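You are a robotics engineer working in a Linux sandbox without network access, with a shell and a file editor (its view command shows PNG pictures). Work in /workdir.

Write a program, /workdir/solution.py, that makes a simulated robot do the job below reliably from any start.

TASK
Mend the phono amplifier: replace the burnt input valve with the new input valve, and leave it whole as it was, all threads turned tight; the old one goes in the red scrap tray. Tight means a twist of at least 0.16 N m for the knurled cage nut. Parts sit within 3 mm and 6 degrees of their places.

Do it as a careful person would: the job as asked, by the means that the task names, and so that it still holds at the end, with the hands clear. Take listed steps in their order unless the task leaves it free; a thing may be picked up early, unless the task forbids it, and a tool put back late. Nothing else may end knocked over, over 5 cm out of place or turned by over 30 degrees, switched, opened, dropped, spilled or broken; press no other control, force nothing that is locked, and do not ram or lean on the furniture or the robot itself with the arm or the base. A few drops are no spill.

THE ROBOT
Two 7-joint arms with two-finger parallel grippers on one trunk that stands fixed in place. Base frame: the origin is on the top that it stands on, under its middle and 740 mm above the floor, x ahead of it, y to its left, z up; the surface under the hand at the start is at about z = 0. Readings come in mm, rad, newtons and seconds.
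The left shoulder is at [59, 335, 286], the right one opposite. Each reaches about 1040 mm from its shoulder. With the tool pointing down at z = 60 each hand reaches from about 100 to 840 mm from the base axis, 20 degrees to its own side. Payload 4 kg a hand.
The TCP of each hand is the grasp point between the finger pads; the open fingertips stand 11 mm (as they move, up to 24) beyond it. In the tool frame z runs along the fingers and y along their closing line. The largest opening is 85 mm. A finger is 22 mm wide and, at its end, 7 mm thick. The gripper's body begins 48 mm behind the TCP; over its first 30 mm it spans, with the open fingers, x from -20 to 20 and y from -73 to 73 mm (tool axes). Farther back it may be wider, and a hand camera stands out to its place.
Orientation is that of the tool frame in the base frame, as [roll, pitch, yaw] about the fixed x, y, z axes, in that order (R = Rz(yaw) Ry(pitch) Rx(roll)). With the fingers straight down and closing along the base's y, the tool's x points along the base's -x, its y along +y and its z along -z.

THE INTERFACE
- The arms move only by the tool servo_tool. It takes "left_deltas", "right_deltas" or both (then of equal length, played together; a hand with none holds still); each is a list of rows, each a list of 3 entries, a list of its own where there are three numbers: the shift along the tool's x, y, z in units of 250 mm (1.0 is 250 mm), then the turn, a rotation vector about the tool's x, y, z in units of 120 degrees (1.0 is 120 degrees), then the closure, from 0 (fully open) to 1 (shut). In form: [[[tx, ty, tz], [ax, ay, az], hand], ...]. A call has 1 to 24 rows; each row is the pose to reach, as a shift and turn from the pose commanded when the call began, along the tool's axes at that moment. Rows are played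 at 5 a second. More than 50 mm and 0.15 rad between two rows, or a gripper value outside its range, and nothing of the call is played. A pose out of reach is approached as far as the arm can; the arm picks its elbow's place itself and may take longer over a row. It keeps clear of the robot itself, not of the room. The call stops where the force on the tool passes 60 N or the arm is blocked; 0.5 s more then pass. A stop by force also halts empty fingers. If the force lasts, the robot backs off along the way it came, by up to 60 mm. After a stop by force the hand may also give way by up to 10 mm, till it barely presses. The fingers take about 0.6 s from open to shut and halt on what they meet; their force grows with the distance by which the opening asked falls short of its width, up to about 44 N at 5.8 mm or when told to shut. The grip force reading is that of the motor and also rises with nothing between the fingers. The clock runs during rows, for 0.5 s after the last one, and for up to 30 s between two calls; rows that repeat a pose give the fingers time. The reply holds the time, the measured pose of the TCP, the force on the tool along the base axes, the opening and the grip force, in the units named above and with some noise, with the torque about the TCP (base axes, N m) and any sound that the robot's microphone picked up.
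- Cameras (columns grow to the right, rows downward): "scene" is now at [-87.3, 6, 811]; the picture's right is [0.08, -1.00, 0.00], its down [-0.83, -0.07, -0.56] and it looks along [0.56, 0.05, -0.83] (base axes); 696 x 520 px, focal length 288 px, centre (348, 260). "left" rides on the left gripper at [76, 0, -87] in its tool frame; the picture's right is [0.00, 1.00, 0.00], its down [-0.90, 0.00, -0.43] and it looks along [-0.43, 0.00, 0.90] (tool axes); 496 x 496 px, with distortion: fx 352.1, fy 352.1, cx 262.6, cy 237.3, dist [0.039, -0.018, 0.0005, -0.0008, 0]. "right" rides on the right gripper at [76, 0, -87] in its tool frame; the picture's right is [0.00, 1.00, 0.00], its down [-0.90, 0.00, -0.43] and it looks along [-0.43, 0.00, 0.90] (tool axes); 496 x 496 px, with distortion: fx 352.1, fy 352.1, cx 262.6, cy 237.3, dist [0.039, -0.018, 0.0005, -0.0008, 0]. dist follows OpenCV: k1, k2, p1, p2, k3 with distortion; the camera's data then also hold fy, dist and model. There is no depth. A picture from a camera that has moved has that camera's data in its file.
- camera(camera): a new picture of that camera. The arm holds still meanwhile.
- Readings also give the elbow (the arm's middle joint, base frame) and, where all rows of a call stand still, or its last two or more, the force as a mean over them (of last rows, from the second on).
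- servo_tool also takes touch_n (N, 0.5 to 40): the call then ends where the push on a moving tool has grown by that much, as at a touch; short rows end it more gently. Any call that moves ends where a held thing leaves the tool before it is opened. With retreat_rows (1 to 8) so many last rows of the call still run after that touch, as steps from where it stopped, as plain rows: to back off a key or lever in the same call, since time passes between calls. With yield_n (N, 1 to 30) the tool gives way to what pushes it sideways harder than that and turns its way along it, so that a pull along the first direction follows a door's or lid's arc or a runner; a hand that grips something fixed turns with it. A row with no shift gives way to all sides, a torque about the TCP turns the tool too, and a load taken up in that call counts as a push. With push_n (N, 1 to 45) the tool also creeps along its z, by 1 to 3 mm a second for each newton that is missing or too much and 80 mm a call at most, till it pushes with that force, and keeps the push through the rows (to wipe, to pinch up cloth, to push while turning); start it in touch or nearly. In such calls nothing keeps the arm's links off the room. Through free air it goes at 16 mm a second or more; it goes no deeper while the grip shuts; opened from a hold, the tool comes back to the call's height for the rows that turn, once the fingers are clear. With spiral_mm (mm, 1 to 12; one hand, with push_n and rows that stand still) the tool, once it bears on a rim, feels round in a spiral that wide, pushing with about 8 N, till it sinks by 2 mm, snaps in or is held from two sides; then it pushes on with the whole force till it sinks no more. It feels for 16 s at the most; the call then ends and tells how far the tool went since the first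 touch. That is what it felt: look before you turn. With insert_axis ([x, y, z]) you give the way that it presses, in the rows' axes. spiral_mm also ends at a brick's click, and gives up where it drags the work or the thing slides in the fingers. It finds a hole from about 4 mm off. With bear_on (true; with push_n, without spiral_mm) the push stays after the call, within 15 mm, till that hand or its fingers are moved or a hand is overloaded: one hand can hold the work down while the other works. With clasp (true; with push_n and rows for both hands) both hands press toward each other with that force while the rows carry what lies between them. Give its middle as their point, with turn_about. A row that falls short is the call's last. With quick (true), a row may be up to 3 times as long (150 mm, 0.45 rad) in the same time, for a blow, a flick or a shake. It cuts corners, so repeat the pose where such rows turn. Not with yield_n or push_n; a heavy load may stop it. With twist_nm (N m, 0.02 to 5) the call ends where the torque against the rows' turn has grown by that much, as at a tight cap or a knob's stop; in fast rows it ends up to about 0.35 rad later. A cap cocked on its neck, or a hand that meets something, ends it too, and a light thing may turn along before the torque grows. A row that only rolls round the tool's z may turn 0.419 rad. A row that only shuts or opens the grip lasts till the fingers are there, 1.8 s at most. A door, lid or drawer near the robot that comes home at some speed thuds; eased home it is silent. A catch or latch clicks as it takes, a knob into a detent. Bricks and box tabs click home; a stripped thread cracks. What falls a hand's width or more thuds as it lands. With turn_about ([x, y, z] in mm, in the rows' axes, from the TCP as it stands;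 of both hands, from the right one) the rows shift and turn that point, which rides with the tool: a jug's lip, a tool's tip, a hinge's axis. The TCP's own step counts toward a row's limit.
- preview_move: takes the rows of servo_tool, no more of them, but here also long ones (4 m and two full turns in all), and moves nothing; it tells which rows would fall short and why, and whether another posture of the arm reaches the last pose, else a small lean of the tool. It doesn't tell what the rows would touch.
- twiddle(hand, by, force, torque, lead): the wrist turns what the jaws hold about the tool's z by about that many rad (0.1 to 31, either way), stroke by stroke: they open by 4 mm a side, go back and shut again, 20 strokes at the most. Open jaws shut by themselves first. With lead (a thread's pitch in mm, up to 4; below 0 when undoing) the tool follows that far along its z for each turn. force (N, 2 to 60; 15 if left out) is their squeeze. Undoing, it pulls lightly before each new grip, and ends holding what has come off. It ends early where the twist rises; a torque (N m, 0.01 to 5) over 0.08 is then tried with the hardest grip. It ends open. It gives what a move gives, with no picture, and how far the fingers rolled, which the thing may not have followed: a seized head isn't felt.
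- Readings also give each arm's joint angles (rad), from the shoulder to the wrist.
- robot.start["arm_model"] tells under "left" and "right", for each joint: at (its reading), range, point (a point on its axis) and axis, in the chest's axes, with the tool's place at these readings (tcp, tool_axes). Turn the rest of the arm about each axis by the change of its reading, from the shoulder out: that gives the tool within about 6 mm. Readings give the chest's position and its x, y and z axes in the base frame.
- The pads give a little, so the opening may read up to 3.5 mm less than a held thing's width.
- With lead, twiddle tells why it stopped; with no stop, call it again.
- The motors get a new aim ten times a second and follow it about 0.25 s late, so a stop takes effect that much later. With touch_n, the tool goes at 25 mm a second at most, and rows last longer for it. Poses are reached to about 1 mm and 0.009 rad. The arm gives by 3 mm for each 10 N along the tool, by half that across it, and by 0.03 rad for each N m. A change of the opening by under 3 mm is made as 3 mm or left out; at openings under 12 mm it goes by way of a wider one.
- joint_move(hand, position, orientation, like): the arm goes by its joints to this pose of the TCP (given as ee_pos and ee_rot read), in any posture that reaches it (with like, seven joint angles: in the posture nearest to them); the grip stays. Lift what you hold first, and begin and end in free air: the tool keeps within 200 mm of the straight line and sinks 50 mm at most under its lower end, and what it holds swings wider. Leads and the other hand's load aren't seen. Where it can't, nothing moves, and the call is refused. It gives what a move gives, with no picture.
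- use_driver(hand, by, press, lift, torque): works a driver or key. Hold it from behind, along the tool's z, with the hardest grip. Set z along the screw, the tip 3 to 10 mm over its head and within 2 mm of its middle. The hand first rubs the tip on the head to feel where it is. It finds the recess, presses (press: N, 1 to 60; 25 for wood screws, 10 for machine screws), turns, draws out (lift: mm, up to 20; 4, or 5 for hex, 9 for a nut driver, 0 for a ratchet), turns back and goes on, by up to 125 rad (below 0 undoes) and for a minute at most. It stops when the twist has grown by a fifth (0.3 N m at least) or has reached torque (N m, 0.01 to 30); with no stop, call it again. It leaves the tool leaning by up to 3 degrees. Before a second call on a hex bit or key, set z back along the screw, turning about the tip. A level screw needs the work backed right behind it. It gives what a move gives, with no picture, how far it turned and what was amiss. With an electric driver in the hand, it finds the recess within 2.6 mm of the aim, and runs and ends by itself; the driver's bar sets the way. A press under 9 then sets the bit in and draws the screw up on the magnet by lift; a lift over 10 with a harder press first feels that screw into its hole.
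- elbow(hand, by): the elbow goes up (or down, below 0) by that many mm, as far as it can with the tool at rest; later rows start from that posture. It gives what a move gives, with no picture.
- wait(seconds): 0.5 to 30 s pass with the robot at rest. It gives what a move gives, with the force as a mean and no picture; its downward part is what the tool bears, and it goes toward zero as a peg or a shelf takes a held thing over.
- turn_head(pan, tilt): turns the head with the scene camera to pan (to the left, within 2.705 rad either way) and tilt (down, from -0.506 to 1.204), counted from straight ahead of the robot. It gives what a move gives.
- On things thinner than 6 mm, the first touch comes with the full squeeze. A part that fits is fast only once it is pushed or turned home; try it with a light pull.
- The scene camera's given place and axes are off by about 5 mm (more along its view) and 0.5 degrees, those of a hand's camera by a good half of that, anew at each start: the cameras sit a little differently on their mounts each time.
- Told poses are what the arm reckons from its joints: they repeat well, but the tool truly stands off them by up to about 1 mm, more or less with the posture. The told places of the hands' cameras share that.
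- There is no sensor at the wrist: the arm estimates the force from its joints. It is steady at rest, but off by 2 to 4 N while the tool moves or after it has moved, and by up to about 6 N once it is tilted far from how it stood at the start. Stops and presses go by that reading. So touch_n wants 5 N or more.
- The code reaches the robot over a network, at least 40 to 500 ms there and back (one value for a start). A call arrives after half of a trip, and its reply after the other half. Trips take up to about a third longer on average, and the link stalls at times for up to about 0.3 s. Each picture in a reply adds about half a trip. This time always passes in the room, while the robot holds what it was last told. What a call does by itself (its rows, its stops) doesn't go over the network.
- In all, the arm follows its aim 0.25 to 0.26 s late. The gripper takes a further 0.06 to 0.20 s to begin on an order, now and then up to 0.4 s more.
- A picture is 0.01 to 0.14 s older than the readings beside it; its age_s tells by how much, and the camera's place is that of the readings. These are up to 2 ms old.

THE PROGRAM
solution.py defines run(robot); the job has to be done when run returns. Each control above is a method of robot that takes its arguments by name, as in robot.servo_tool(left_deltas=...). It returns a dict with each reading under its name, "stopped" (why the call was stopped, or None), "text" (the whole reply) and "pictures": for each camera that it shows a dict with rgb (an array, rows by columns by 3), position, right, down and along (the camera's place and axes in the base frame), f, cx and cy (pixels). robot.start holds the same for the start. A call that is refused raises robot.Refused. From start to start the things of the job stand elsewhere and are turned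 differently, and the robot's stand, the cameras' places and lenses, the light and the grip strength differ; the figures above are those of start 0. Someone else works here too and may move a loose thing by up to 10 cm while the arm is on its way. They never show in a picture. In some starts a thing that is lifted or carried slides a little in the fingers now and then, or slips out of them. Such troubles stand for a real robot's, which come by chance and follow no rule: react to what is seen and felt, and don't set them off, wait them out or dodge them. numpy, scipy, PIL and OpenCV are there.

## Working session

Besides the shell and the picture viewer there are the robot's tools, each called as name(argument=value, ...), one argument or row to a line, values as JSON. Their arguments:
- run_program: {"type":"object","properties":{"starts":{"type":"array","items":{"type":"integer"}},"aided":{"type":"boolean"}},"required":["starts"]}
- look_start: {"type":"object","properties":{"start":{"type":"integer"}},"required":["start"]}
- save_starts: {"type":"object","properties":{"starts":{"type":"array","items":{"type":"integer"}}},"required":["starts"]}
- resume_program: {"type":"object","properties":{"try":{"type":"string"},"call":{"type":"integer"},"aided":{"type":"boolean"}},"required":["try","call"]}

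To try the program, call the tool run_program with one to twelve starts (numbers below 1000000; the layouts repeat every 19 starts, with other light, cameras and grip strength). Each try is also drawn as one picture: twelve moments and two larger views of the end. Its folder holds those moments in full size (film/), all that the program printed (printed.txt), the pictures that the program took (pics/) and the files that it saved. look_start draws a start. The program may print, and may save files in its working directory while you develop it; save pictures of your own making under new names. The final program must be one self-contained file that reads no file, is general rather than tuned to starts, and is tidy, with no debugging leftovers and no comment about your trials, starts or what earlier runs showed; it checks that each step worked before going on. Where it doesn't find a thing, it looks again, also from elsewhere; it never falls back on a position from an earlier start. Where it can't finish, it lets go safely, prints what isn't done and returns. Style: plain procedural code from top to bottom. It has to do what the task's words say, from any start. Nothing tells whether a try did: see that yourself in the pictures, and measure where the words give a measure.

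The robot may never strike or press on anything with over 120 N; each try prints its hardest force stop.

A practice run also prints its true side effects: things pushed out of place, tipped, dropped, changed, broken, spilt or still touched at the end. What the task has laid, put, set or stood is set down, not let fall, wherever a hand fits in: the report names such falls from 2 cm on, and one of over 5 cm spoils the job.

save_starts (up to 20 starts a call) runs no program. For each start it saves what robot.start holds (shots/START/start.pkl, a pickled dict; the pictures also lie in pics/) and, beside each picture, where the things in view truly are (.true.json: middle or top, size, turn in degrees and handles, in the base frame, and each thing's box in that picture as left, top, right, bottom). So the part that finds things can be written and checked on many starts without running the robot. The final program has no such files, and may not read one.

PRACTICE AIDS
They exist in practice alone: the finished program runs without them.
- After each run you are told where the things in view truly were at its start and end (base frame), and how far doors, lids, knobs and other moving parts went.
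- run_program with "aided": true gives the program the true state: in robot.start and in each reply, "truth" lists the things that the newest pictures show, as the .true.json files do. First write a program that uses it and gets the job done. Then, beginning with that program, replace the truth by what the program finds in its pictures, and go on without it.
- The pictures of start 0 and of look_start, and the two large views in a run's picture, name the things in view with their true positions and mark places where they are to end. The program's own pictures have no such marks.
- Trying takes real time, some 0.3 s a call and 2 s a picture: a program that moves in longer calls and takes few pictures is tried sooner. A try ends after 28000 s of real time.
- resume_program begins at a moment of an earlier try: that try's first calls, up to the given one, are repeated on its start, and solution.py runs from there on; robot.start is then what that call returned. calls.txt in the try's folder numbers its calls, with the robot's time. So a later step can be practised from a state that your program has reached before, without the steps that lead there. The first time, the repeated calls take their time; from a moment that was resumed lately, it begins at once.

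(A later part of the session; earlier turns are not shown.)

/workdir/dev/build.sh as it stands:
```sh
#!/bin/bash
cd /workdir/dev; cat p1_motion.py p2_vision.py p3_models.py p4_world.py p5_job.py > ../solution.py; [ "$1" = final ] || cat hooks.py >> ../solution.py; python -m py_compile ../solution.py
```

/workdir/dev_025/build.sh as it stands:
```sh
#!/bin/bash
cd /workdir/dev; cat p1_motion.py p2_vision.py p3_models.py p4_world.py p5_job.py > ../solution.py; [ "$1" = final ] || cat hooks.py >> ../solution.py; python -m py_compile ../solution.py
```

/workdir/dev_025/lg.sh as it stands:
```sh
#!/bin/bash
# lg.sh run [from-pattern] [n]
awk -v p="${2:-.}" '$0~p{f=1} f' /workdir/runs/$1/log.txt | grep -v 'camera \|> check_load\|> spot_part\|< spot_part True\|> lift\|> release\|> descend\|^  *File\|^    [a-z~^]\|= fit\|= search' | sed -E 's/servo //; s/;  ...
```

```bash
cd /workdir/dev; cat lg.sh; grep -n "@@\|choose_grip\|choose_spot\|> pick\|> set_down\|in hand\|best_match" ../runs/027_start38/log.txt | sed 's/\.0//g; s/, /,/g' | cut -c1-200 | sed -n 1,90p
```

```text
#!/bin/bash
# lg.sh run [from-pattern] [n]
awk -v p="${2:-.}" '$0~p{f=1} f' /workdir/runs/$1/log.txt | grep -v "${X:-NOTHING}" | grep -v 'camera \|> check_load\|> spot_part\|< spot_part True\|> lift\|> release\|> descend\|^  *File\|^    [a-z~^]\|= fit\|= search' | sed -E 's/servo //; s/; the commanded pose now[^"]*//; s/stopped in row/stop/; s/\((right|left) hand\): the force on the tool changed by as much as was asked/touch/; s/-0\.0([^0-9])/0\1/g; s/, /,/g; s/\.0([],])/\1/g' | cut -c1-${W:-230} | head -${3:-150}
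114:> pick first nut (left,[0,0,14][-44.2,-0,0]^)
145:   in hand [-1.4,0.2,-15.5][44.2,0.1,0] q0.81 n1
146:= choose_grip cage (left,[0,0,7][0,-0,0]^)  
147:= choose_spot cage left [260.1,-110.4,80][74,0,-0]  
148:= choose_grip bar (left,[0,0,13][0,-0,0]^)  
149:= choose_spot bar left [480.4,179.8,23.6][-136,-0,0]  
150:= choose_grip shield (left,[0,0,-3][0,-0,0]^)  
151:= choose_spot shield left [328.2,-181,75][44,0,-0] cpu1.1 
152:= choose_spot first nut left [322,27.1,23.2][74,0,-0] cpu1.7 
160:@@ drop first nut f0.26 [([-146,-58,17],[-134,46],180),([81,-31,134],[90,0],0)]
187: = best_match first nut None cpu3.6 q0.86
202: = best_match first nut [363,-170,11.5][-71.3,0,0]^  q0.82
207:  = choose_grip first nut None  
208:  = choose_grip first nut (left,[0,0,-26][-150,0,0]) cpu1.1 
209:  > pick first nut (left,[0,0,-26][-150,0,0])
217:     = best_match first nut [362.9,-169.9,11.4][-71.3,-0,0]^  q0.71
221:     = best_match first nut [362.9,-169.8,11.3][-71.3,-0,-0]^  q0.83
227:     in hand [1.4,0.2,-25.6][30,-0,180] q0.85 n1
228:  = choose_spot first nut left None  
229:  = choose_spot first nut left None  
230:  = choose_spot first nut left None  
231:  = choose_spot first nut left None  
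232:  = choose_spot first nut left None cpu2.7 
233:  = choose_spot first nut left [307.5,13.1,11][-74.7,-0,0]^ cpu3.5 
234:  > set_down [307.5,13.1,11][-74.7,-0,0]^
241:     in hand [1.6,0.2,-26.1][30,0,-180] q0.86 n1
251:   = best_match first nut [307,13.2,10.9][-106,-0,0]^  q0.79
252:  = choose_grip first nut None  
253:  = choose_grip first nut (left,[0,0,-26][150,0,-0])  
254:  > pick first nut (left,[0,0,-26][150,0,-0])
260:     = best_match first nut [307,13.2,10.8][-106,-0,0]^  q0.83
264:     = best_match first nut [306.6,13.5,10.7][-106,-0,0]^  q0.72
270:     in hand [0.5,0.2,-26.4][-30,0.1,180] q0.64 n37
271:  = choose_spot first nut left None  
272:  = choose_spot first nut left None  
273:  = choose_spot first nut left None  
274:  = choose_spot first nut left None  
275:  = choose_spot first nut left None cpu3.9 
276:  = choose_spot first nut left [307.5,13.1,11][-125.7,-0,0]^ cpu2.7 
277:  > set_down [307.5,13.1,11][-125.7,-0,0]^
282:     in hand [0.6,0.2,-26.7][-30,0.1,180] q0.75 n1
292:   = best_match first nut [308,11.8,10.9][74,0,-0]^  q0.82
293:  = choose_grip first nut None  
294:  = choose_grip first nut (left,[0,0,-26][0,-0,0])  
295:  > pick first nut (left,[0,0,-26][0,-0,0])
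301:     = best_match first nut [308.1,12,10.8][74,0,-0]^  q0.79
305:     = best_match first nut [307.9,12.1,11][74,0,-0]^  q0.83
311:     in hand [-0.3,0.2,-26][180,-0,-180] q0.80 n1
312:  = choose_spot first nut left None  
313:  = choose_spot first nut left None  
314:  = choose_spot first nut left None  
315:  = choose_spot first nut left None  
316:  = choose_spot first nut left None cpu4.4 
317:  = choose_spot first nut left [307.5,13.1,11][50.4,0,-0]^ cpu2.9 
318:  > set_down [307.5,13.1,11][50.4,0,-0]^
324:     in hand [-0.7,0.2,-25.4][180,0.1,-180] q0.99 n1
334:   = best_match first nut [307.2,13.1,11][74,0,-0]^  q0.85
335:  = choose_grip first nut None  
336:  = choose_grip first nut (left,[0,0,-26][-120,0,0])  
337:  > pick first nut (left,[0,0,-26][-120,0,0])
344:     = best_match first nut [306.9,12.6,11][74,0,-0]^  q0.84
348:     = best_match first nut [307.2,12.3,11.2][74,0,-0]^  q0.81
354:     in hand [-0.1,0.2,-26.7][60,-0,180] q0.84 n1
355:  = choose_spot first nut left None  
356:  = choose_spot first nut left None  
357:  = choose_spot first nut left None  
358:  = choose_spot first nut left None  
359:  = choose_spot first nut left None cpu3 
360:  = choose_spot first nut left [307.5,13.1,11][-24.6,-0,-0]^ cpu3.6 
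361:  > set_down [307.5,13.1,11][-24.6,-0,-0]^
367:     in hand [0.1,0.2,-27][60,0,-180] q0.64 n37
377:   = best_match first nut [307.6,12.1,10.9][-106,-0,0]^  q0.82
378:  = choose_grip first nut None  
379:  = choose_grip first nut (left,[0,0,-26][165,0,-0])  
380:  > pick first nut (left,[0,0,-26][165,0,-0])
386:     = best_match first nut [307.5,12.2,10.8][-106,-0,0]^  q0.79
390:     = best_match first nut [307.4,12.5,10.8][-106,-0,0]^  q0.72
396:     in hand [-0,0.2,-26.4][-15,0.1,180] q0.63 n37
397:  = choose_spot first nut left None  
398:  = choose_spot first nut left None  
399:  = choose_spot first nut left None  
400:  = choose_spot first nut left None  
401:  = choose_spot first nut left None cpu4.2 
402:  = choose_spot first nut left [307.5,13.1,11][-121.5,-0,0]^ cpu2.8 
403:  > set_down [307.5,13.1,11][-121.5,-0,0]^
408:     in hand [0.1,0.2,-26.5][-15,0.1,180] q0.82 n1
418:   = best_match first nut [307.3,12.7,10.9][74,0,-0]^  q0.81
419:  = choose_grip first nut None  
420:  = choose_grip first nut (left,[0,0,-26][0,-0,0])  
421:  > pick first nut (left,[0,0,-26][0,-0,0])
```

```bash
cd /workdir/dev; ./build.sh; python -c "import ast;ast.parse(open('../solution.py').read())"; wc ../solution.py
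```

```text
 1706 10687 82707 ../solution.py
```

run_program(
  starts=[57,58,59,60,61,62,63,64,65,66,67,68],
)

```text
start 57: the program ran to its end; ended at 1053 s after 429 calls; force stops 0; side effects: none; picture: runs/028_start57/film.png
truly, at the start (base frame, mm): phono amplifier chassis middle [448.0, -60.0, 74.0], turned 63.0 degrees; valve retainer bar middle [468.0, -70.0, 119.0], turned 63.0 degrees; valve cage middle [468.0, -70.0, 93.0], turned 63.0 degrees; output valve middle [468.0, -70.0, 87.0], turned 63.0 degrees; output valve middle [491.0, -26.0, 87.0], turned 63.0 degrees; new input valve middle [574.0, 61.0, 21.0], turned 63.0 degrees; valve shield middle [445.0, -115.0, 85.0], turned 63.0 degrees; knurled cage nut middle [427.0, -148.0, 134.0], turned 63.0 degrees; knurled cage nut middle [508.0, 8.0, 134.0], turned 63.0 degrees; burnt input valve middle [445.0, -115.0, 81.0], turned 63.0 degrees; red scrap tray top [606.0, 166.0, 15.0], turned 44.0 degrees; phono amplifier leaflet middle [296.0, 240.0, 133.0], turned 44.0 degrees; beige work board middle [429.0, -25.0, 10.0], turned 44.0 degrees
truly, at the end (base frame, mm): phono amplifier chassis middle [447.0, -60.0, 74.0], turned 62.0 degrees; valve cage middle [467.0, -71.0, 93.0], turned 62.0 degrees; new input valve middle [444.0, -115.0, 81.0], turned -83.0 degrees; valve shield middle [444.0, -115.0, 85.0], turned 64.0 degrees; knurled cage nut middle [426.0, -148.0, 134.0], turned 55.0 degrees; knurled cage nut middle [508.0, 8.0, 134.0], turned 4.0 degrees; burnt input valve middle [611.0, 185.0, 25.0], turned 137.0 degrees; red scrap tray top [606.0, 166.0, 15.0], turned 44.0 degrees; postal scale middle [113.0, 792.0, 139.0], turned 135.0 degrees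; cd mailer middle [14.0, 580.0, 138.0], turned 135.0 degrees; postal scale on button middle [147.0, 882.0, 153.0], slid to -0.0 (shut 0.0, open 3.0)
truly, parts that move: postal scale tare button slides from 0 (shut) to 3 (open) mm: -0 at the start, -0 to -0 on the way, -0 at the end; postal scale on button slides from 0 (shut) to 3 (open) mm: -0 at the start, -0 to -0 on the way, -0 at the end
The job is done.

start 58: the program ran to its end; ended at 1111 s after 419 calls; force stops 0; side effects: none; picture: runs/028_start58/film.png
truly, at the start (base frame, mm): phono amplifier chassis middle [460.0, -13.0, 74.0], turned 52.0 degrees; valve retainer bar middle [478.0, -27.0, 119.0], turned 52.0 degrees; valve cage middle [478.0, -27.0, 93.0], turned 52.0 degrees; output valve middle [477.0, -27.0, 87.0], turned 52.0 degrees; output valve middle [508.0, 12.0, 87.0], turned 52.0 degrees; new input valve middle [305.0, -73.0, 21.0], turned -163.0 degrees; valve shield middle [447.0, -66.0, 85.0], turned 52.0 degrees; knurled cage nut middle [423.0, -96.0, 134.0], turned 52.0 degrees; knurled cage nut middle [532.0, 42.0, 134.0], turned 52.0 degrees; burnt input valve middle [447.0, -66.0, 81.0], turned 52.0 degrees; red scrap tray top [599.0, 173.0, 15.0], turned 44.0 degrees; phono amplifier leaflet middle [273.0, 266.0, 133.0], turned 51.0 degrees; scrap tray middle [599.0, 173.0, 25.0], turned 44.0 degrees; beige work board middle [422.0, -18.0, 10.0], turned 44.0 degrees; synth lead plug middle [678.0, 349.0, 7.0], turned 45.0 degrees
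truly, at the end (base frame, mm): phono amplifier chassis middle [458.0, -14.0, 74.0], turned 51.0 degrees; valve retainer bar middle [475.0, -27.0, 119.0], turned 51.0 degrees; valve cage middle [476.0, -27.0, 93.0], turned 51.0 degrees; valve shield middle [444.0, -66.0, 85.0], turned 48.0 degrees; knurled cage nut middle [420.0, -96.0, 134.0], turned 17.0 degrees; knurled cage nut middle [531.0, 41.0, 134.0], turned 32.0 degrees; burnt input valve middle [601.0, 175.0, 25.0], turned -17.0 degrees; red scrap tray top [599.0, 173.0, 15.0], turned 44.0 degrees; postal scale middle [113.0, 792.0, 139.0], turned 135.0 degrees; cd mailer middle [14.0, 580.0, 138.0], turned 135.0 degrees
The job is done.

start 59: the program ran to its end; ended at 1053 s after 425 calls; force stops 0; side effects: none; picture: runs/028_start59/film.png
truly, at the start (base frame, mm): phono amplifier chassis middle [301.0, -133.0, 74.0], turned 8.0 degrees; valve retainer bar middle [304.0, -155.0, 119.0], turned 8.0 degrees; valve cage middle [304.0, -155.0, 93.0], turned 8.0 degrees; output valve middle [304.0, -155.0, 87.0], turned 8.0 degrees; output valve middle [354.0, -148.0, 87.0], turned 8.0 degrees; new input valve middle [501.0, -75.0, 21.0], turned 173.0 degrees; valve shield middle [255.0, -162.0, 85.0], turned 8.0 degrees; knurled cage nut middle [217.0, -168.0, 134.0], turned 8.0 degrees; knurled cage nut middle [391.0, -142.0, 134.0], turned 8.0 degrees; red scrap tray top [611.0, 173.0, 15.0], turned 46.0 degrees; beige work board middle [440.0, -23.0, 10.0], turned 46.0 degrees; scrap tray middle [611.0, 173.0, 25.0], turned 46.0 degrees
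truly, at the end (base frame, mm): phono amplifier chassis middle [300.0, -132.0, 74.0], turned 8.0 degrees; valve retainer bar middle [303.0, -154.0, 119.0], turned 8.0 degrees; valve cage middle [303.0, -154.0, 93.0], turned 7.0 degrees; output valve middle [303.0, -154.0, 87.0], turned 8.0 degrees; output valve middle [352.0, -148.0, 87.0], turned 8.0 degrees; valve shield middle [253.0, -161.0, 85.0], turned 7.0 degrees; knurled cage nut middle [216.0, -166.0, 134.0], turned -55.0 degrees; knurled cage nut middle [390.0, -143.0, 134.0], turned -31.0 degrees; burnt input valve middle [612.0, 181.0, 25.0], turned 149.0 degrees; red scrap tray top [611.0, 173.0, 15.0], turned 46.0 degrees; postal scale middle [113.0, 792.0, 139.0], turned 135.0 degrees; cd mailer middle [14.0, 580.0, 138.0], turned 135.0 degrees
The job is done.

start 60: the program ran to its end; ended at 1066 s after 426 calls; force stops 0; side effects: none; picture: runs/028_start60/film.png
truly, at the start (base frame, mm): phono amplifier chassis middle [526.0, 36.0, 74.0], turned 89.0 degrees; valve retainer bar middle [548.0, 35.0, 119.0], turned 89.0 degrees; valve cage middle [548.0, 35.0, 93.0], turned 89.0 degrees; output valve middle [548.0, 35.0, 87.0], turned 89.0 degrees; output valve middle [549.0, 85.0, 87.0], turned 89.0 degrees; new input valve middle [570.0, 198.0, 21.0], turned -60.0 degrees; valve shield middle [547.0, -15.0, 85.0], turned 89.0 degrees; knurled cage nut middle [546.0, -53.0, 134.0], turned 89.0 degrees; knurled cage nut middle [549.0, 123.0, 134.0], turned 89.0 degrees; red scrap tray top [515.0, 346.0, 15.0], turned 90.0 degrees; phono amplifier leaflet middle [219.0, -6.0, 133.0], turned 88.0 degrees; beige work board middle [530.0, 86.0, 10.0], turned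 90.0 degrees; scrap tray middle [515.0, 346.0, 25.0], turned 90.0 degrees
truly, at the end (base frame, mm): phono amplifier chassis middle [526.0, 36.0, 74.0], turned 89.0 degrees; valve retainer bar middle [548.0, 35.0, 119.0], turned 89.0 degrees; valve cage middle [548.0, 35.0, 93.0], turned 89.0 degrees; output valve middle [548.0, 35.0, 87.0], turned 89.0 degrees; output valve middle [549.0, 85.0, 87.0], turned 89.0 degrees; valve shield middle [547.0, -15.0, 85.0], turned 84.0 degrees; knurled cage nut middle [546.0, -53.0, 134.0], turned 136.0 degrees; knurled cage nut middle [549.0, 123.0, 134.0], turned -13.0 degrees; burnt input valve middle [510.0, 340.0, 25.0], turned 151.0 degrees; red scrap tray top [515.0, 346.0, 15.0], turned 90.0 degrees; synth lead middle [279.0, 625.0, 3.0]; synth lead middle [279.0, 543.0, 3.0]; synth lead plug middle [387.0, 564.0, 7.0], turned 90.0 degrees; synth lead plug middle [387.0, 646.0, 7.0], turned 90.0 degrees; band t-shirt middle [252.0, -407.0, 39.0], its own corners (two of the hem, then the upper outer ends) [[189.0, -433.0, 1.0], [240.0, -386.0, 1.0], [351.0, -423.0, 1.0], [272.0, -448.0, 1.0]], the middle of its top edge [270.0, -427.0, 73.0], 15% lying open; synth lead plug middle [433.0, 608.0, 7.0], turned 90.0 degrees
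The job is done.

start 61: the program ran to its end; ended at 1170 s after 438 calls; force stops 0; side effects: none; picture: runs/028_start61/film.png
truly, at the start (base frame, mm): phono amplifier chassis middle [458.0, -110.0, 74.0], turned 165.0 degrees; valve retainer bar middle [464.0, -89.0, 119.0], turned 165.0 degrees; valve cage middle [464.0, -89.0, 93.0], turned 165.0 degrees; output valve middle [464.0, -89.0, 87.0], turned 165.0 degrees; output valve middle [416.0, -77.0, 87.0], turned 165.0 degrees; new input valve middle [544.0, 15.0, 21.0], turned 42.0 degrees; valve shield middle [512.0, -102.0, 85.0], turned 165.0 degrees; knurled cage nut middle [549.0, -111.0, 134.0], turned 165.0 degrees; knurled cage nut middle [379.0, -67.0, 134.0], turned 165.0 degrees; red scrap tray top [220.0, 158.0, 15.0], turned 134.0 degrees; phono amplifier leaflet middle [185.0, -208.0, 133.0], turned 130.0 degrees; beige work board middle [413.0, -17.0, 10.0], turned 134.0 degrees; band t-shirt middle [537.0, -534.0, 39.0], its own corners (two of the hem, then the upper outer ends) [[511.0, -597.0, 1.0], [513.0, -528.0, 1.0], [618.0, -475.0, 1.0], [580.0, -549.0, 1.0]], the middle of its top edge [564.0, -535.0, 73.0], 15% lying open; scrap tray middle [220.0, 158.0, 25.0], turned 134.0 degrees
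truly, at the end (base frame, mm): phono amplifier chassis middle [458.0, -111.0, 74.0], turned 165.0 degrees; valve retainer bar middle [464.0, -90.0, 119.0], turned 165.0 degrees; valve cage middle [464.0, -90.0, 93.0], turned 165.0 degrees; new input valve middle [512.0, -102.0, 81.0], turned -58.0 degrees; knurled cage nut middle [549.0, -112.0, 134.0], turned 72.0 degrees; knurled cage nut middle [379.0, -67.0, 134.0], turned -116.0 degrees; burnt input valve middle [219.0, 164.0, 25.0], turned 77.0 degrees; red scrap tray top [220.0, 158.0, 15.0], turned 134.0 degrees; band t-shirt middle [537.0, -534.0, 39.0], its own corners (two of the hem, then the upper outer ends) [[511.0, -597.0, 1.0], [513.0, -528.0, 1.0], [618.0, -475.0, 1.0], [580.0, -549.0, 1.0]], the middle of its top edge [564.0, -535.0, 73.0], 15% lying open
The job is done.

start 62: the program ran to its end; ended at 1089 s after 430 calls; force stops 0; side effects: none; picture: runs/028_start62/film.png
truly, at the start (base frame, mm): phono amplifier chassis middle [305.0, -158.0, 74.0], turned 37.0 degrees; valve retainer bar middle [318.0, -176.0, 119.0], turned 37.0 degrees; valve cage middle [318.0, -176.0, 93.0], turned 37.0 degrees; output valve middle [318.0, -176.0, 87.0], turned 37.0 degrees; output valve middle [358.0, -145.0, 87.0], turned 37.0 degrees; new input valve middle [428.0, 42.0, 21.0], turned 120.0 degrees; valve shield middle [278.0, -206.0, 85.0], turned 37.0 degrees; knurled cage nut middle [248.0, -229.0, 134.0], turned 37.0 degrees; knurled cage nut middle [388.0, -122.0, 134.0], turned 37.0 degrees; red scrap tray top [590.0, 164.0, 15.0], turned 44.0 degrees; beige work board middle [414.0, -28.0, 10.0], turned 44.0 degrees; scrap tray middle [590.0, 164.0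, 25.0], turned 44.0 degrees; phono amplifier leaflet middle [236.0, 253.0, 133.0], turned 45.0 degrees
truly, at the end (base frame, mm): phono amplifier chassis middle [305.0, -158.0, 74.0], turned 37.0 degrees; valve retainer bar middle [318.0, -176.0, 119.0], turned 38.0 degrees; valve cage middle [318.0, -176.0, 93.0], turned 38.0 degrees; output valve middle [318.0, -176.0, 87.0], turned 37.0 degrees; output valve middle [358.0, -145.0, 87.0], turned 37.0 degrees; valve shield middle [278.0, -206.0, 85.0], turned 35.0 degrees; knurled cage nut middle [248.0, -229.0, 134.0], turned -40.0 degrees; knurled cage nut middle [388.0, -122.0, 134.0], turned 9.0 degrees; burnt input valve middle [603.0, 167.0, 25.0], turned -30.0 degrees; red scrap tray top [590.0, 164.0, 15.0], turned 44.0 degrees; postal scale middle [113.0, 792.0, 139.0], turned 135.0 degrees; cd mailer middle [14.0, 580.0, 138.0], turned 135.0 degrees
The job is done.

start 63: the program ran to its end; ended at 1093 s after 422 calls; force stops 0; side effects: none; picture: runs/028_start63/film.png
truly, at the start (base frame, mm): phono amplifier chassis middle [451.0, -45.0, 74.0], turned 45.0 degrees; valve retainer bar middle [466.0, -61.0, 119.0], turned 45.0 degrees; valve cage middle [466.0, -61.0, 93.0], turned 45.0 degrees; output valve middle [466.0, -61.0, 87.0], turned 45.0 degrees; output valve middle [502.0, -26.0, 87.0], turned 45.0 degrees; new input valve middle [660.0, 135.0, 21.0], turned 64.0 degrees; valve shield middle [431.0, -96.0, 85.0], turned 45.0 degrees; knurled cage nut middle [403.0, -123.0, 134.0], turned 45.0 degrees; knurled cage nut middle [529.0, 1.0, 134.0], turned 45.0 degrees; burnt input valve middle [431.0, -96.0, 81.0], turned 45.0 degrees; red scrap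 tray top [600.0, 191.0, 15.0], turned 45.0 degrees; phono amplifier leaflet middle [228.0, 215.0, 133.0], turned 45.0 degrees; beige work board middle [428.0, -5.0, 10.0], turned 45.0 degrees; scrap tray middle [600.0, 191.0, 25.0], turned 45.0 degrees
truly, at the end (base frame, mm): phono amplifier chassis middle [450.0, -46.0, 74.0], turned 45.0 degrees; valve cage middle [465.0, -62.0, 93.0], turned 44.0 degrees; new input valve middle [430.0, -97.0, 81.0], turned 122.0 degrees; valve shield middle [430.0, -97.0, 85.0], turned 43.0 degrees; knurled cage nut middle [403.0, -123.0, 134.0], turned 0.0 degrees; knurled cage nut middle [529.0, 0.0, 134.0], turned -39.0 degrees; burnt input valve middle [600.0, 192.0, 25.0], turned 137.0 degrees; red scrap tray top [600.0, 191.0, 15.0], turned 45.0 degrees; postal scale middle [113.0, 792.0, 139.0], turned 135.0 degrees; cd mailer middle [14.0, 580.0, 138.0], turned 135.0 degrees
The job is done.

start 64: the program ran to its end; ended at 1060 s after 463 calls; force stops 0; side effects: none; picture: runs/028_start64/film.png
truly, at the start (base frame, mm): phono amplifier chassis middle [356.0, -115.0, 74.0], turned 2.0 degrees; valve retainer bar middle [356.0, -137.0, 119.0], turned 2.0 degrees; valve cage middle [356.0, -137.0, 93.0], turned 2.0 degrees; output valve middle [356.0, -137.0, 87.0], turned 2.0 degrees; output valve middle [406.0, -136.0, 87.0], turned 2.0 degrees; new input valve middle [502.0, 4.0, 21.0], turned -23.0 degrees; valve shield middle [306.0, -138.0, 85.0], turned 2.0 degrees; knurled cage nut middle [268.0, -140.0, 134.0], turned 2.0 degrees; knurled cage nut middle [444.0, -135.0, 134.0], turned 2.0 degrees; red scrap tray top [595.0, 156.0, 15.0], turned 44.0 degrees; beige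 work board middle [417.0, -35.0, 10.0], turned 44.0 degrees; phono amplifier leaflet middle [306.0, 270.0, 133.0], turned 43.0 degrees; scrap tray middle [595.0, 156.0, 25.0], turned 44.0 degrees
truly, at the end (base frame, mm): phono amplifier chassis middle [356.0, -115.0, 74.0], turned 2.0 degrees; valve retainer bar middle [357.0, -137.0, 119.0], turned 2.0 degrees; valve cage middle [357.0, -137.0, 93.0], turned 2.0 degrees; output valve middle [357.0, -137.0, 87.0], turned 2.0 degrees; output valve middle [407.0, -136.0, 87.0], turned 2.0 degrees; new input valve middle [307.0, -139.0, 81.0], turned 20.0 degrees; valve shield middle [307.0, -139.0, 85.0], turned 3.0 degrees; knurled cage nut middle [269.0, -140.0, 134.0], turned 128.0 degrees; knurled cage nut middle [445.0, -135.0, 134.0], turned -18.0 degrees; burnt input valve middle [605.0, 161.0, 25.0], turned -47.0 degrees; red scrap tray top [595.0, 156.0, 15.0], turned 44.0 degrees; postal scale middle [113.0, 792.0, 139.0], turned 135.0 degrees; cd mailer middle [14.0, 580.0, 138.0], turned 135.0 degrees
Trying again: the new valve isn't where it was
The job is done.

start 65: the program ran to its end; ended at 469 s after 278 calls; force stops 0; side effects: none; picture: runs/028_start65/film.png
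truly, at the start (base frame, mm): phono amplifier chassis middle [294.0, -135.0, 74.0], turned 69.0 degrees; valve cage middle [315.0, -143.0, 93.0], turned 69.0 degrees; output valve middle [315.0, -143.0, 87.0], turned 69.0 degrees; output valve middle [333.0, -96.0, 87.0], turned 69.0 degrees; new input valve middle [656.0, 142.0, 21.0], turned 137.0 degrees; valve shield middle [297.0, -189.0, 85.0], turned 69.0 degrees; knurled cage nut middle [283.0, -225.0, 134.0], turned 69.0 degrees; knurled cage nut middle [346.0, -61.0, 134.0], turned 69.0 degrees; red scrap tray top [602.0, 186.0, 15.0], turned 46.0 degrees; scrap tray middle [602.0, 186.0, 25.0], turned 46.0 degrees; beige work board middle [433.0, -12.0, 10.0], turned 46.0 degrees; phono amplifier leaflet middle [236.0, 219.0, 133.0], turned 48.0 degrees
truly, at the end (base frame, mm): phono amplifier chassis middle [294.0, -135.0, 74.0], turned 69.0 degrees; valve retainer bar middle [315.0, -143.0, 119.0], turned 69.0 degrees; valve cage middle [315.0, -143.0, 93.0], turned 69.0 degrees; output valve middle [315.0, -143.0, 87.0], turned 69.0 degrees; output valve middle [333.0, -96.0, 87.0], turned 69.0 degrees; new input valve middle [656.0, 142.0, 21.0], turned 137.0 degrees; valve shield middle [297.0, -189.0, 85.0], turned 69.0 degrees; knurled cage nut middle [283.0, -225.0, 134.0], turned 69.0 degrees; knurled cage nut middle [346.0, -61.0, 134.0], turned 69.0 degrees; red scrap tray top [602.0, 186.0, 15.0], turned 46.0 degrees; postal scale middle [113.0, 792.0, 139.0], turned 135.0 degrees; cd mailer middle [14.0, 580.0, 138.0], turned 135.0 degrees
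Trying again: the fingers didn't get round the new valve
Trying again: the fingers didn't get round the new valve
Trying again: the fingers didn't get round the new valve
Trying again: the fingers didn't get round the new valve
Trying again: the fingers didn't get round the new valve
Trying again: the fingers didn't get round the new valve
Trying again: the fingers didn't get round the new valve
Trying again: the fingers didn't get round the new valve
Not done: stand up the new valve, undo the first nut, undo the second nut, put aside the cage, put aside the bar, put aside the shield, put aside the first nut, put aside the second nut, scrap the burnt valve, fit the new valve, fit the shield, fit the bar, fit the cage, fit the second nut, fit the first nut

start 66: the program ran to its end; ended at 1170 s after 514 calls; force stops 0; side effects: none; picture: runs/028_start66/film.png
truly, at the start (base frame, mm): phono amplifier chassis middle [565.0, 1.0, 74.0], turned 73.0 degrees; valve retainer bar middle [587.0, -6.0, 119.0], turned 73.0 degrees; valve cage middle [587.0, -6.0, 93.0], turned 73.0 degrees; output valve middle [586.0, -6.0, 87.0], turned 73.0 degrees; output valve middle [601.0, 42.0, 87.0], turned 73.0 degrees; new input valve middle [597.0, 330.0, 21.0], turned 88.0 degrees; valve shield middle [572.0, -54.0, 85.0], turned 73.0 degrees; knurled cage nut middle [561.0, -90.0, 134.0], turned 73.0 degrees; knurled cage nut middle [612.0, 78.0, 134.0], turned 73.0 degrees; red scrap tray top [499.0, 320.0, 15.0], turned 92.0 degrees; phono amplifier leaflet middle [203.0, -10.0, 133.0], turned 90.0 degrees
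truly, at the end (base frame, mm): phono amplifier chassis middle [565.0, 0.0, 74.0], turned 73.0 degrees; valve retainer bar middle [586.0, -6.0, 119.0], turned 73.0 degrees; valve cage middle [586.0, -7.0, 93.0], turned 73.0 degrees; output valve middle [586.0, -6.0, 87.0], turned 73.0 degrees; output valve middle [601.0, 41.0, 87.0], turned 73.0 degrees; valve shield middle [571.0, -54.0, 85.0], turned 71.0 degrees; knurled cage nut middle [560.0, -90.0, 134.0], turned 78.0 degrees; knurled cage nut middle [612.0, 78.0, 134.0], turned 179.0 degrees; burnt input valve middle [492.0, 317.0, 25.0], turned 153.0 degrees; red scrap tray top [499.0, 319.0, 15.0], turned 92.0 degrees; synth lead middle [279.0, 625.0, 3.0]; synth lead middle [279.0, 543.0, 3.0]; synth lead plug middle [387.0, 564.0, 7.0], turned 90.0 degrees; synth lead plug middle [387.0, 646.0, 7.0], turned 90.0 degrees; band t-shirt middle [252.0, -407.0, 39.0], its own corners (two of the hem, then the upper outer ends) [[189.0, -433.0, 1.0], [240.0, -386.0, 1.0], [351.0, -423.0, 1.0], [272.0, -448.0, 1.0]], the middle of its top edge [270.0, -427.0, 73.0], 15% lying open; synth lead plug middle [433.0, 608.0, 7.0], turned 90.0 degrees
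Trying again: the new valve doesn't snap in
The job is done.

start 67: the program ran to its end; ended at 1240 s after 434 calls; force stops 0; side effects: none; picture: runs/028_start67/film.png
truly, at the start (base frame, mm): phono amplifier chassis middle [424.0, -26.0, 74.0], turned 156.0 degrees; valve retainer bar middle [433.0, -6.0, 119.0], turned 156.0 degrees; valve cage middle [433.0, -6.0, 93.0], turned 156.0 degrees; output valve middle [432.0, -6.0, 87.0], turned 156.0 degrees; output valve middle [387.0, 15.0, 87.0], turned 156.0 degrees; new input valve middle [356.0, 216.0, 21.0], turned 156.0 degrees; valve shield middle [478.0, -26.0, 85.0], turned 156.0 degrees; knurled cage nut middle [513.0, -41.0, 134.0], turned 156.0 degrees; knurled cage nut middle [352.0, 30.0, 134.0], turned 156.0 degrees; red scrap tray top [164.0, 179.0, 15.0], turned 136.0 degrees; phono amplifier leaflet middle [229.0, -250.0, 133.0], turned 136.0 degrees; beige work board middle [363.0, 10.0, 10.0], turned 136.0 degrees; scrap tray middle [164.0, 179.0, 25.0], turned 136.0 degrees
truly, at the end (base frame, mm): phono amplifier chassis middle [422.0, -27.0, 74.0], turned 157.0 degrees; valve cage middle [432.0, -6.0, 93.0], turned 157.0 degrees; knurled cage nut middle [512.0, -41.0, 134.0], turned -172.0 degrees; knurled cage nut middle [350.0, 28.0, 134.0], turned -168.0 degrees; burnt input valve middle [163.0, 175.0, 25.0], turned -74.0 degrees; red scrap tray top [164.0, 179.0, 15.0], turned 136.0 degrees; band t-shirt middle [537.0, -534.0, 39.0], its own corners (two of the hem, then the upper outer ends) [[511.0, -597.0, 1.0], [513.0, -528.0, 1.0], [618.0, -475.0, 1.0], [580.0, -549.0, 1.0]], the middle of its top edge [564.0, -535.0, 73.0], 15% lying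 open
The job is done.

start 68: the program ran to its end; ended at 1230 s after 441 calls; force stops 0; side effects: none; picture: runs/028_start68/film.png
truly, at the start (base frame, mm): phono amplifier chassis middle [510.0, 11.0, 74.0], turned 103.0 degrees; valve retainer bar middle [532.0, 16.0, 119.0], turned 103.0 degrees; valve cage middle [532.0, 16.0, 93.0], turned 103.0 degrees; output valve middle [532.0, 16.0, 87.0], turned 103.0 degrees; output valve middle [520.0, 65.0, 87.0], turned 103.0 degrees; new input valve middle [673.0, 278.0, 21.0], turned 125.0 degrees; valve shield middle [543.0, -32.0, 85.0], turned 103.0 degrees; knurled cage nut middle [552.0, -69.0, 134.0], turned 103.0 degrees; knurled cage nut middle [511.0, 102.0, 134.0], turned 103.0 degrees; red scrap tray top [501.0, 294.0, 15.0], turned 90.0 degrees; scrap tray middle [501.0, 294.0, 25.0], turned 90.0 degrees; phono amplifier leaflet middle [197.0, 5.0, 133.0], turned 90.0 degrees; beige work board middle [515.0, 34.0, 10.0], turned 90.0 degrees; band t-shirt middle [252.0, -407.0, 39.0], its own corners (two of the hem, then the upper outer ends) [[189.0, -433.0, 1.0], [240.0, -386.0, 1.0], [351.0, -423.0, 1.0], [272.0, -448.0, 1.0]], the middle of its top edge [270.0, -427.0, 73.0], 15% lying open
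truly, at the end (base frame, mm): phono amplifier chassis middle [510.0, 11.0, 74.0], turned 103.0 degrees; valve retainer bar middle [532.0, 16.0, 119.0], turned 103.0 degrees; valve cage middle [532.0, 16.0, 93.0], turned 103.0 degrees; output valve middle [531.0, 16.0, 87.0], turned 103.0 degrees; output valve middle [520.0, 65.0, 87.0], turned 103.0 degrees; new input valve middle [543.0, -32.0, 81.0], turned 90.0 degrees; valve shield middle [543.0, -32.0, 85.0], turned 103.0 degrees; knurled cage nut middle [552.0, -69.0, 134.0], turned 98.0 degrees; knurled cage nut middle [511.0, 102.0, 134.0], turned 151.0 degrees; burnt input valve middle [497.0, 303.0, 25.0], turned 147.0 degrees; red scrap tray top [501.0, 294.0, 15.0], turned 90.0 degrees; synth lead middle [279.0, 625.0, 3.0]; synth lead middle [279.0, 543.0, 3.0]; synth lead plug middle [387.0, 564.0, 7.0], turned 90.0 degrees; synth lead plug middle [387.0, 646.0, 7.0], turned 90.0 degrees; band t-shirt middle [252.0, -407.0, 39.0], its own corners (two of the hem, then the upper outer ends) [[189.0, -433.0, 1.0], [240.0, -386.0, 1.0], [351.0, -423.0, 1.0], [272.0, -448.0, 1.0]], the middle of its top edge [270.0, -427.0, 73.0], 15% lying open
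The job is done.
```

```bash
cd /workdir/dev; W=250 ./lg.sh 028_start65 "> stand_up" 75
```

```text
> stand_up new valve
 = choose_grip new valve None  
 = choose_grip new valve (left,[15.9,0,-26][-63.4,90,116.6])  
 > pick new valve (left,[15.9,0,-26][-63.4,90,116.6])
  > grasp new valve left [15.9,0,-26][-63.4,90,116.6]
   #85 t171 l 2  [656.5,142.6,92.1][-134.4,-0.1,-0.1] F [-0.6,-0.9,-0.2] Tz -0.03 w 26.8 g 0.0 q [0.1,-0.1,-1.1] el36 
   #86 t172 l 1  [656.7,141.7,92.4][-134.4,0.3,0.3] F [-0.2,-0.5,-0.3] Tz -0.06 w 26.8 g 0.0 q [0.1,-0.1,-1.1] el36 
    = match_lying new valve [638.1,122.8,21.3][46.5,-90,0]  
   #88 t176 l 4 {'touch_n': 9} [656.2,141.9,57.1][-133.4,-0.1,-0.3] F [1.1,-0.2,0] Tz 0.05 w 26.5 g 0.0 q [0.1,-0.1,-1.1] el33 ["stop 4 touch"]
    = match_lying new valve [638.1,122.8,21.3][48.5,-90,0]  
   !! Trouble the fingers didn't get round the new valve
> recover new valve
 #90 t177 l 1  [656.1,142,57.1][-133.4,-0.2,-0.2] F [0.7,0.2,-0.3] Tz 0.06 w 26.8 g 0.1 q [0.1,-0.1,-1.1] el33 
 #91 t179 l 5  [656,142,97.2][-133.4,-0.1,-0.2] F [-0.4,-0.1,-0.2] Tz -0.08 w 26.8 g 0.1 q [0.1,-0.1,-1.1] el36 
 > survey
  #92 t182 joint l 0  [642.4,150.2,201.6][-165.3,2.4,1.4] F [1.2,-1.2,-0.7] Tz -0.12 w 26.8 g 0.0 q [0,0,-0.6] el46 
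  #93 t184 joint l 0  [628.7,158.7,304.7][162.9,5.7,0.1] F [0.2,0.1,-2.1] Tz -0.08 w 26.8 g 0.0 q [0,0,0] el54 
  #94 t186 l 1  [628.6,158.6,305.6][163,5.7,0.1] F [1.2,0.2,-1.1] Tz -0.05 w 85.1 g 0.0 q [0,0,0] el54 
  #96 t188 joint l 0  [580.1,87.5,304.9][154.5,2.8,-0.4] F [1.5,0,-0.4] Tz 0.03 w 85.1 g 0.0 q [0,0,0] el54 
  #97 t189 joint l 0  [531.5,16.4,303.5][146,0.1,-0.2] F [0.7,-1.4,-0.3] Tz 0.02 w 85.1 g 0.1 q [0,0,0] el53 
  #98 t190 l 1  [532.7,17.3,304.6][146,-0.3,0.2] F [-0.1,-1.5,-0.4] Tz 0.05 w 85.1 g 0.0 q [0,0,0] el53 
  #100 t192 joint l 0  [470.3,-47.6,304.8][137.2,0.1,0] F [1.7,1.1,-1] Tz -0.01 w 85.1 g 0.0 q [0,0,0] el55 
  #101 t193 joint l 0  [408.8,-112.6,303.7][127.9,-0.1,-0.1] F [1.8,0.2,-1] Tz 0.0 w 85.1 g 0.2 q [0,0,0] el53 
  #102 t194 l 1  [409.3,-112.3,304.6][128,-0.2,0] F [1.5,0,-1.3] Tz -0.06 w 85.1 g 0.1 q [0,0,0] el53 
  #104 t197 joint l 0  [335.9,-186.8,304.2][118.3,-0.2,-0.2] F [1.3,0.5,0.4] Tz 0.06 w 85.1 g 0.1 q [0,0,0] el49 
  #105 t199 joint l 0  [281.1,-241.9,303.5][111.2,-0.1,0] F [1.2,0.3,-0.8] Tz 0.02 w 85.1 g 0.1 q [0,0,0] el44 
  #106 t200 l 1  [281.6,-242.2,304.4][110.7,-0.1,0.1] F [1.7,0.9,-0.9] Tz 0.0 w 85.1 g 0.2 q [0,0,0] el44 
  = measure amp ([314.8,-143.4,-0.1][68.8,0,0],0.96)  
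  = measure tray ([602,185.5,0][46.4,0,0],0.96)  
  = measure board ([433.3,-12.5,-1.9][46.3,0,0],0.82)  
  = measure board ([433.4,-12.5,-2.8][46.2,0,0],0.86)  
> stand_up new valve
 = choose_grip new valve None  
 = choose_grip new valve (left,[15.9,0,-26][-63.4,90,116.6])  
 > pick new valve (left,[15.9,0,-26][-63.4,90,116.6])
  > grasp new valve left [15.9,0,-26][-63.4,90,116.6]
   #108 t204 joint l 0  [375.3,-146.7,251.6][140.1,-0.1,0.2] F [1.5,-0.4,0] Tz 0.05 w 85.1 g 0.0 q [0,0,-0.3] el51 
   #109 t206 joint l 0  [467.7,-50.3,197.6][169.9,0.1,0] F [0.8,-0.7,0.2] Tz 0.04 w 85.1 g 0.2 q [0,0,-0.6] el51 
   #110 t208 joint l 0  [561.7,46.1,145.1][-161.1,-0.3,0] F [0.1,-0.5,-0.8] Tz -0.02 w 85.1 g 0.0 q [0,0,-0.8] el46 
   #111 t210 joint l 0  [655.5,142,92.9][-131.3,0.1,0.1] F [0.4,-0.1,-1.1] Tz -0.01 w 85.1 g 0.0 q [0,0,-1.1] el36 
   #112 t212 l 1  [654.7,142.6,91.4][-131.9,-0.1,-0.2] F [0.5,0,-0.1] Tz 0.03 w 26.8 g 0.1 q [0,0,-1.1] el36 
    = match_lying new valve [638.1,123.2,21.3][46.5,-90,0]  
   #114 t215 l 4 {'touch_n': 9} [656.2,142.2,57][-133.2,0.2,0] F [0,0.6,0.7] Tz 0.11 w 26.8 g 0.8 q [0,0,-1.1] el34 ["stop 4 touch"]
    = match_lying new valve [638,123.2,21.3][47,-90,0]  
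   !! Trouble the fingers didn't get round the new valve
> recover new valve
 #116 t217 l 1  [656.4,142,57][-133.2,0.3,0.1] F [0.4,0.5,-0.1] Tz 0.11 w 26.8 g 0.2 q [0,0,-1.1] el34 
 #117 t219 l 6  [656,141.9,97.7][-133.2,0.3,0.1] F [-0.1,0,-1.1] Tz -0.1 w 26.8 g 0.1 q [0,0,-1.1] el37 
 > survey
  #118 t221 joint l 0  [642.1,150.1,201.4][-165.3,2.4,1.5] F [0.6,-0.3,-2] Tz -0.15 w 26.8 g 0.0 q [0,0,-0.6] el46 
  #119 t224 joint l 0  [628.2,158.7,304.8][162.8,5.7,0.2] F [1.3,0.3,0.7] Tz -0.04 w 26.8 g 0.1 q [0,0,0] el54 
  #120 t226 l 1  [628.3,159.1,305.4][162.9,5.7,-0.2] F [1,0.7,0.4] Tz -0.05 w 84.8 g 0.1 q [0,0,0] el54 
  #122 t228 joint l 0  [580.4,87.5,304.3][154.4,2.8,-0.3] F [0.7,0.2,0.5] Tz -0.01 w 84.8 g 0.0 q [0,0,0] el54 
  #123 t230 joint l 0  [531.9,17,304.2][146.3,0,-0.1] F [0.9,0.6,0.6] Tz -0.03 w 84.8 g 0.1 q [0,0,0] el53 
  #124 t231 l 1  [532.3,17,303.8][145.9,0,0] F [0,0.2,0] Tz 0.0 w 84.8 g 0.0 q [0,0,0] el53 
  #126 t233 joint l 0  [470.6,-47.1,303.8][137,0,0] F [1.2,1,-0.2] Tz 0.0 w 84.8 g 0.1 q [0,0,0] el55 
  #127 t234 joint l 0  [408.7,-112.2,303.7][128,-0.1,-0.2] F [0.2,-1.6,-0.1] Tz -0.19 w 84.8 g 0.1 q [0,0,0] el54 
  #128 t235 l 1  [409.4,-111.8,303.8][128.1,0,0.2] F [0.3,-0.8,-0.6] Tz -0.22 w 84.8 g 0.1 q [0,0,0] el54 
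  #130 t237 joint l 0  [335.6,-186.2,303.4][118.3,0.1,-0.2] F [2.1,0.3,0.4] Tz -0.01 w 84.8 g 0.1 q [0,0,0] el50 
  #131 t239 joint l 0  [280.5,-242.4,304.4][110.9,0,0] F [1.2,0.3,0.7] Tz -0.09 w 84.8 g 0.1 q [0,0,0] el44 
  #132 t240 l 1  [282.2,-242,303.3][111,0.1,0.1] F [0.4,-0.5,1.1] Tz -0.08 w 84.8 g 0.0 q [0,0,0] el44 
  = measure amp ([315,-143.4,0][68.8,0,0],0.96)  
  = measure tray ([602.3,185.4,0][46.3,0,0],0.96)  
  = measure board ([433.4,-12.5,-1.8][46.3,0,0],0.78)  
  = measure board ([433.5,-12.5,-2.9][46.2,0,0],0.84)  
> stand_up new valve
 = choose_grip new valve None  
 = choose_grip new valve (left,[15.9,0,-26][-63.4,90,116.6])  
 > pick new valve (left,[15.9,0,-26][-63.4,90,116.6])
  > grasp new valve left [15.9,0,-26][-63.4,90,116.6]
   #134 t244 joint l 0  [375.1,-146.8,250.8][140.2,-0.1,0.1] F [0.7,-0.9,-0.3] Tz 0.04 w 84.8 g 0.0 q [0,0,-0.3] el51 
   #135 t246 joint l 0  [469.8,-50.2,197.4][169,-0.3,0.2] F [-0.4,-0.6,-0.3] Tz -0.1 w 84.8 g 0.0 q [0,0,-0.6] el51 
   #136 t248 joint l 0  [562.8,45.9,145][-162,0,-0.1] F [0.3,-0.9,-0.2] Tz -0.01 w 84.8 g 0.0 q [0,0,-0.8] el46 
   #137 t250 joint l 0  [655.5,142.5,92.2][-133,-0.1,-0.1] F [-0.1,-0.5,-1] Tz 0.06 w 84.8 g 0.0 q [0,0,-1.1] el36 
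   #138 t251 l 1  [655.9,141.5,91.9][-133,0.2,0.2] F [0,0.4,-0.4] Tz 0.09 w 25.9 g 0.0 q [0,0,-1.1] el36 
```

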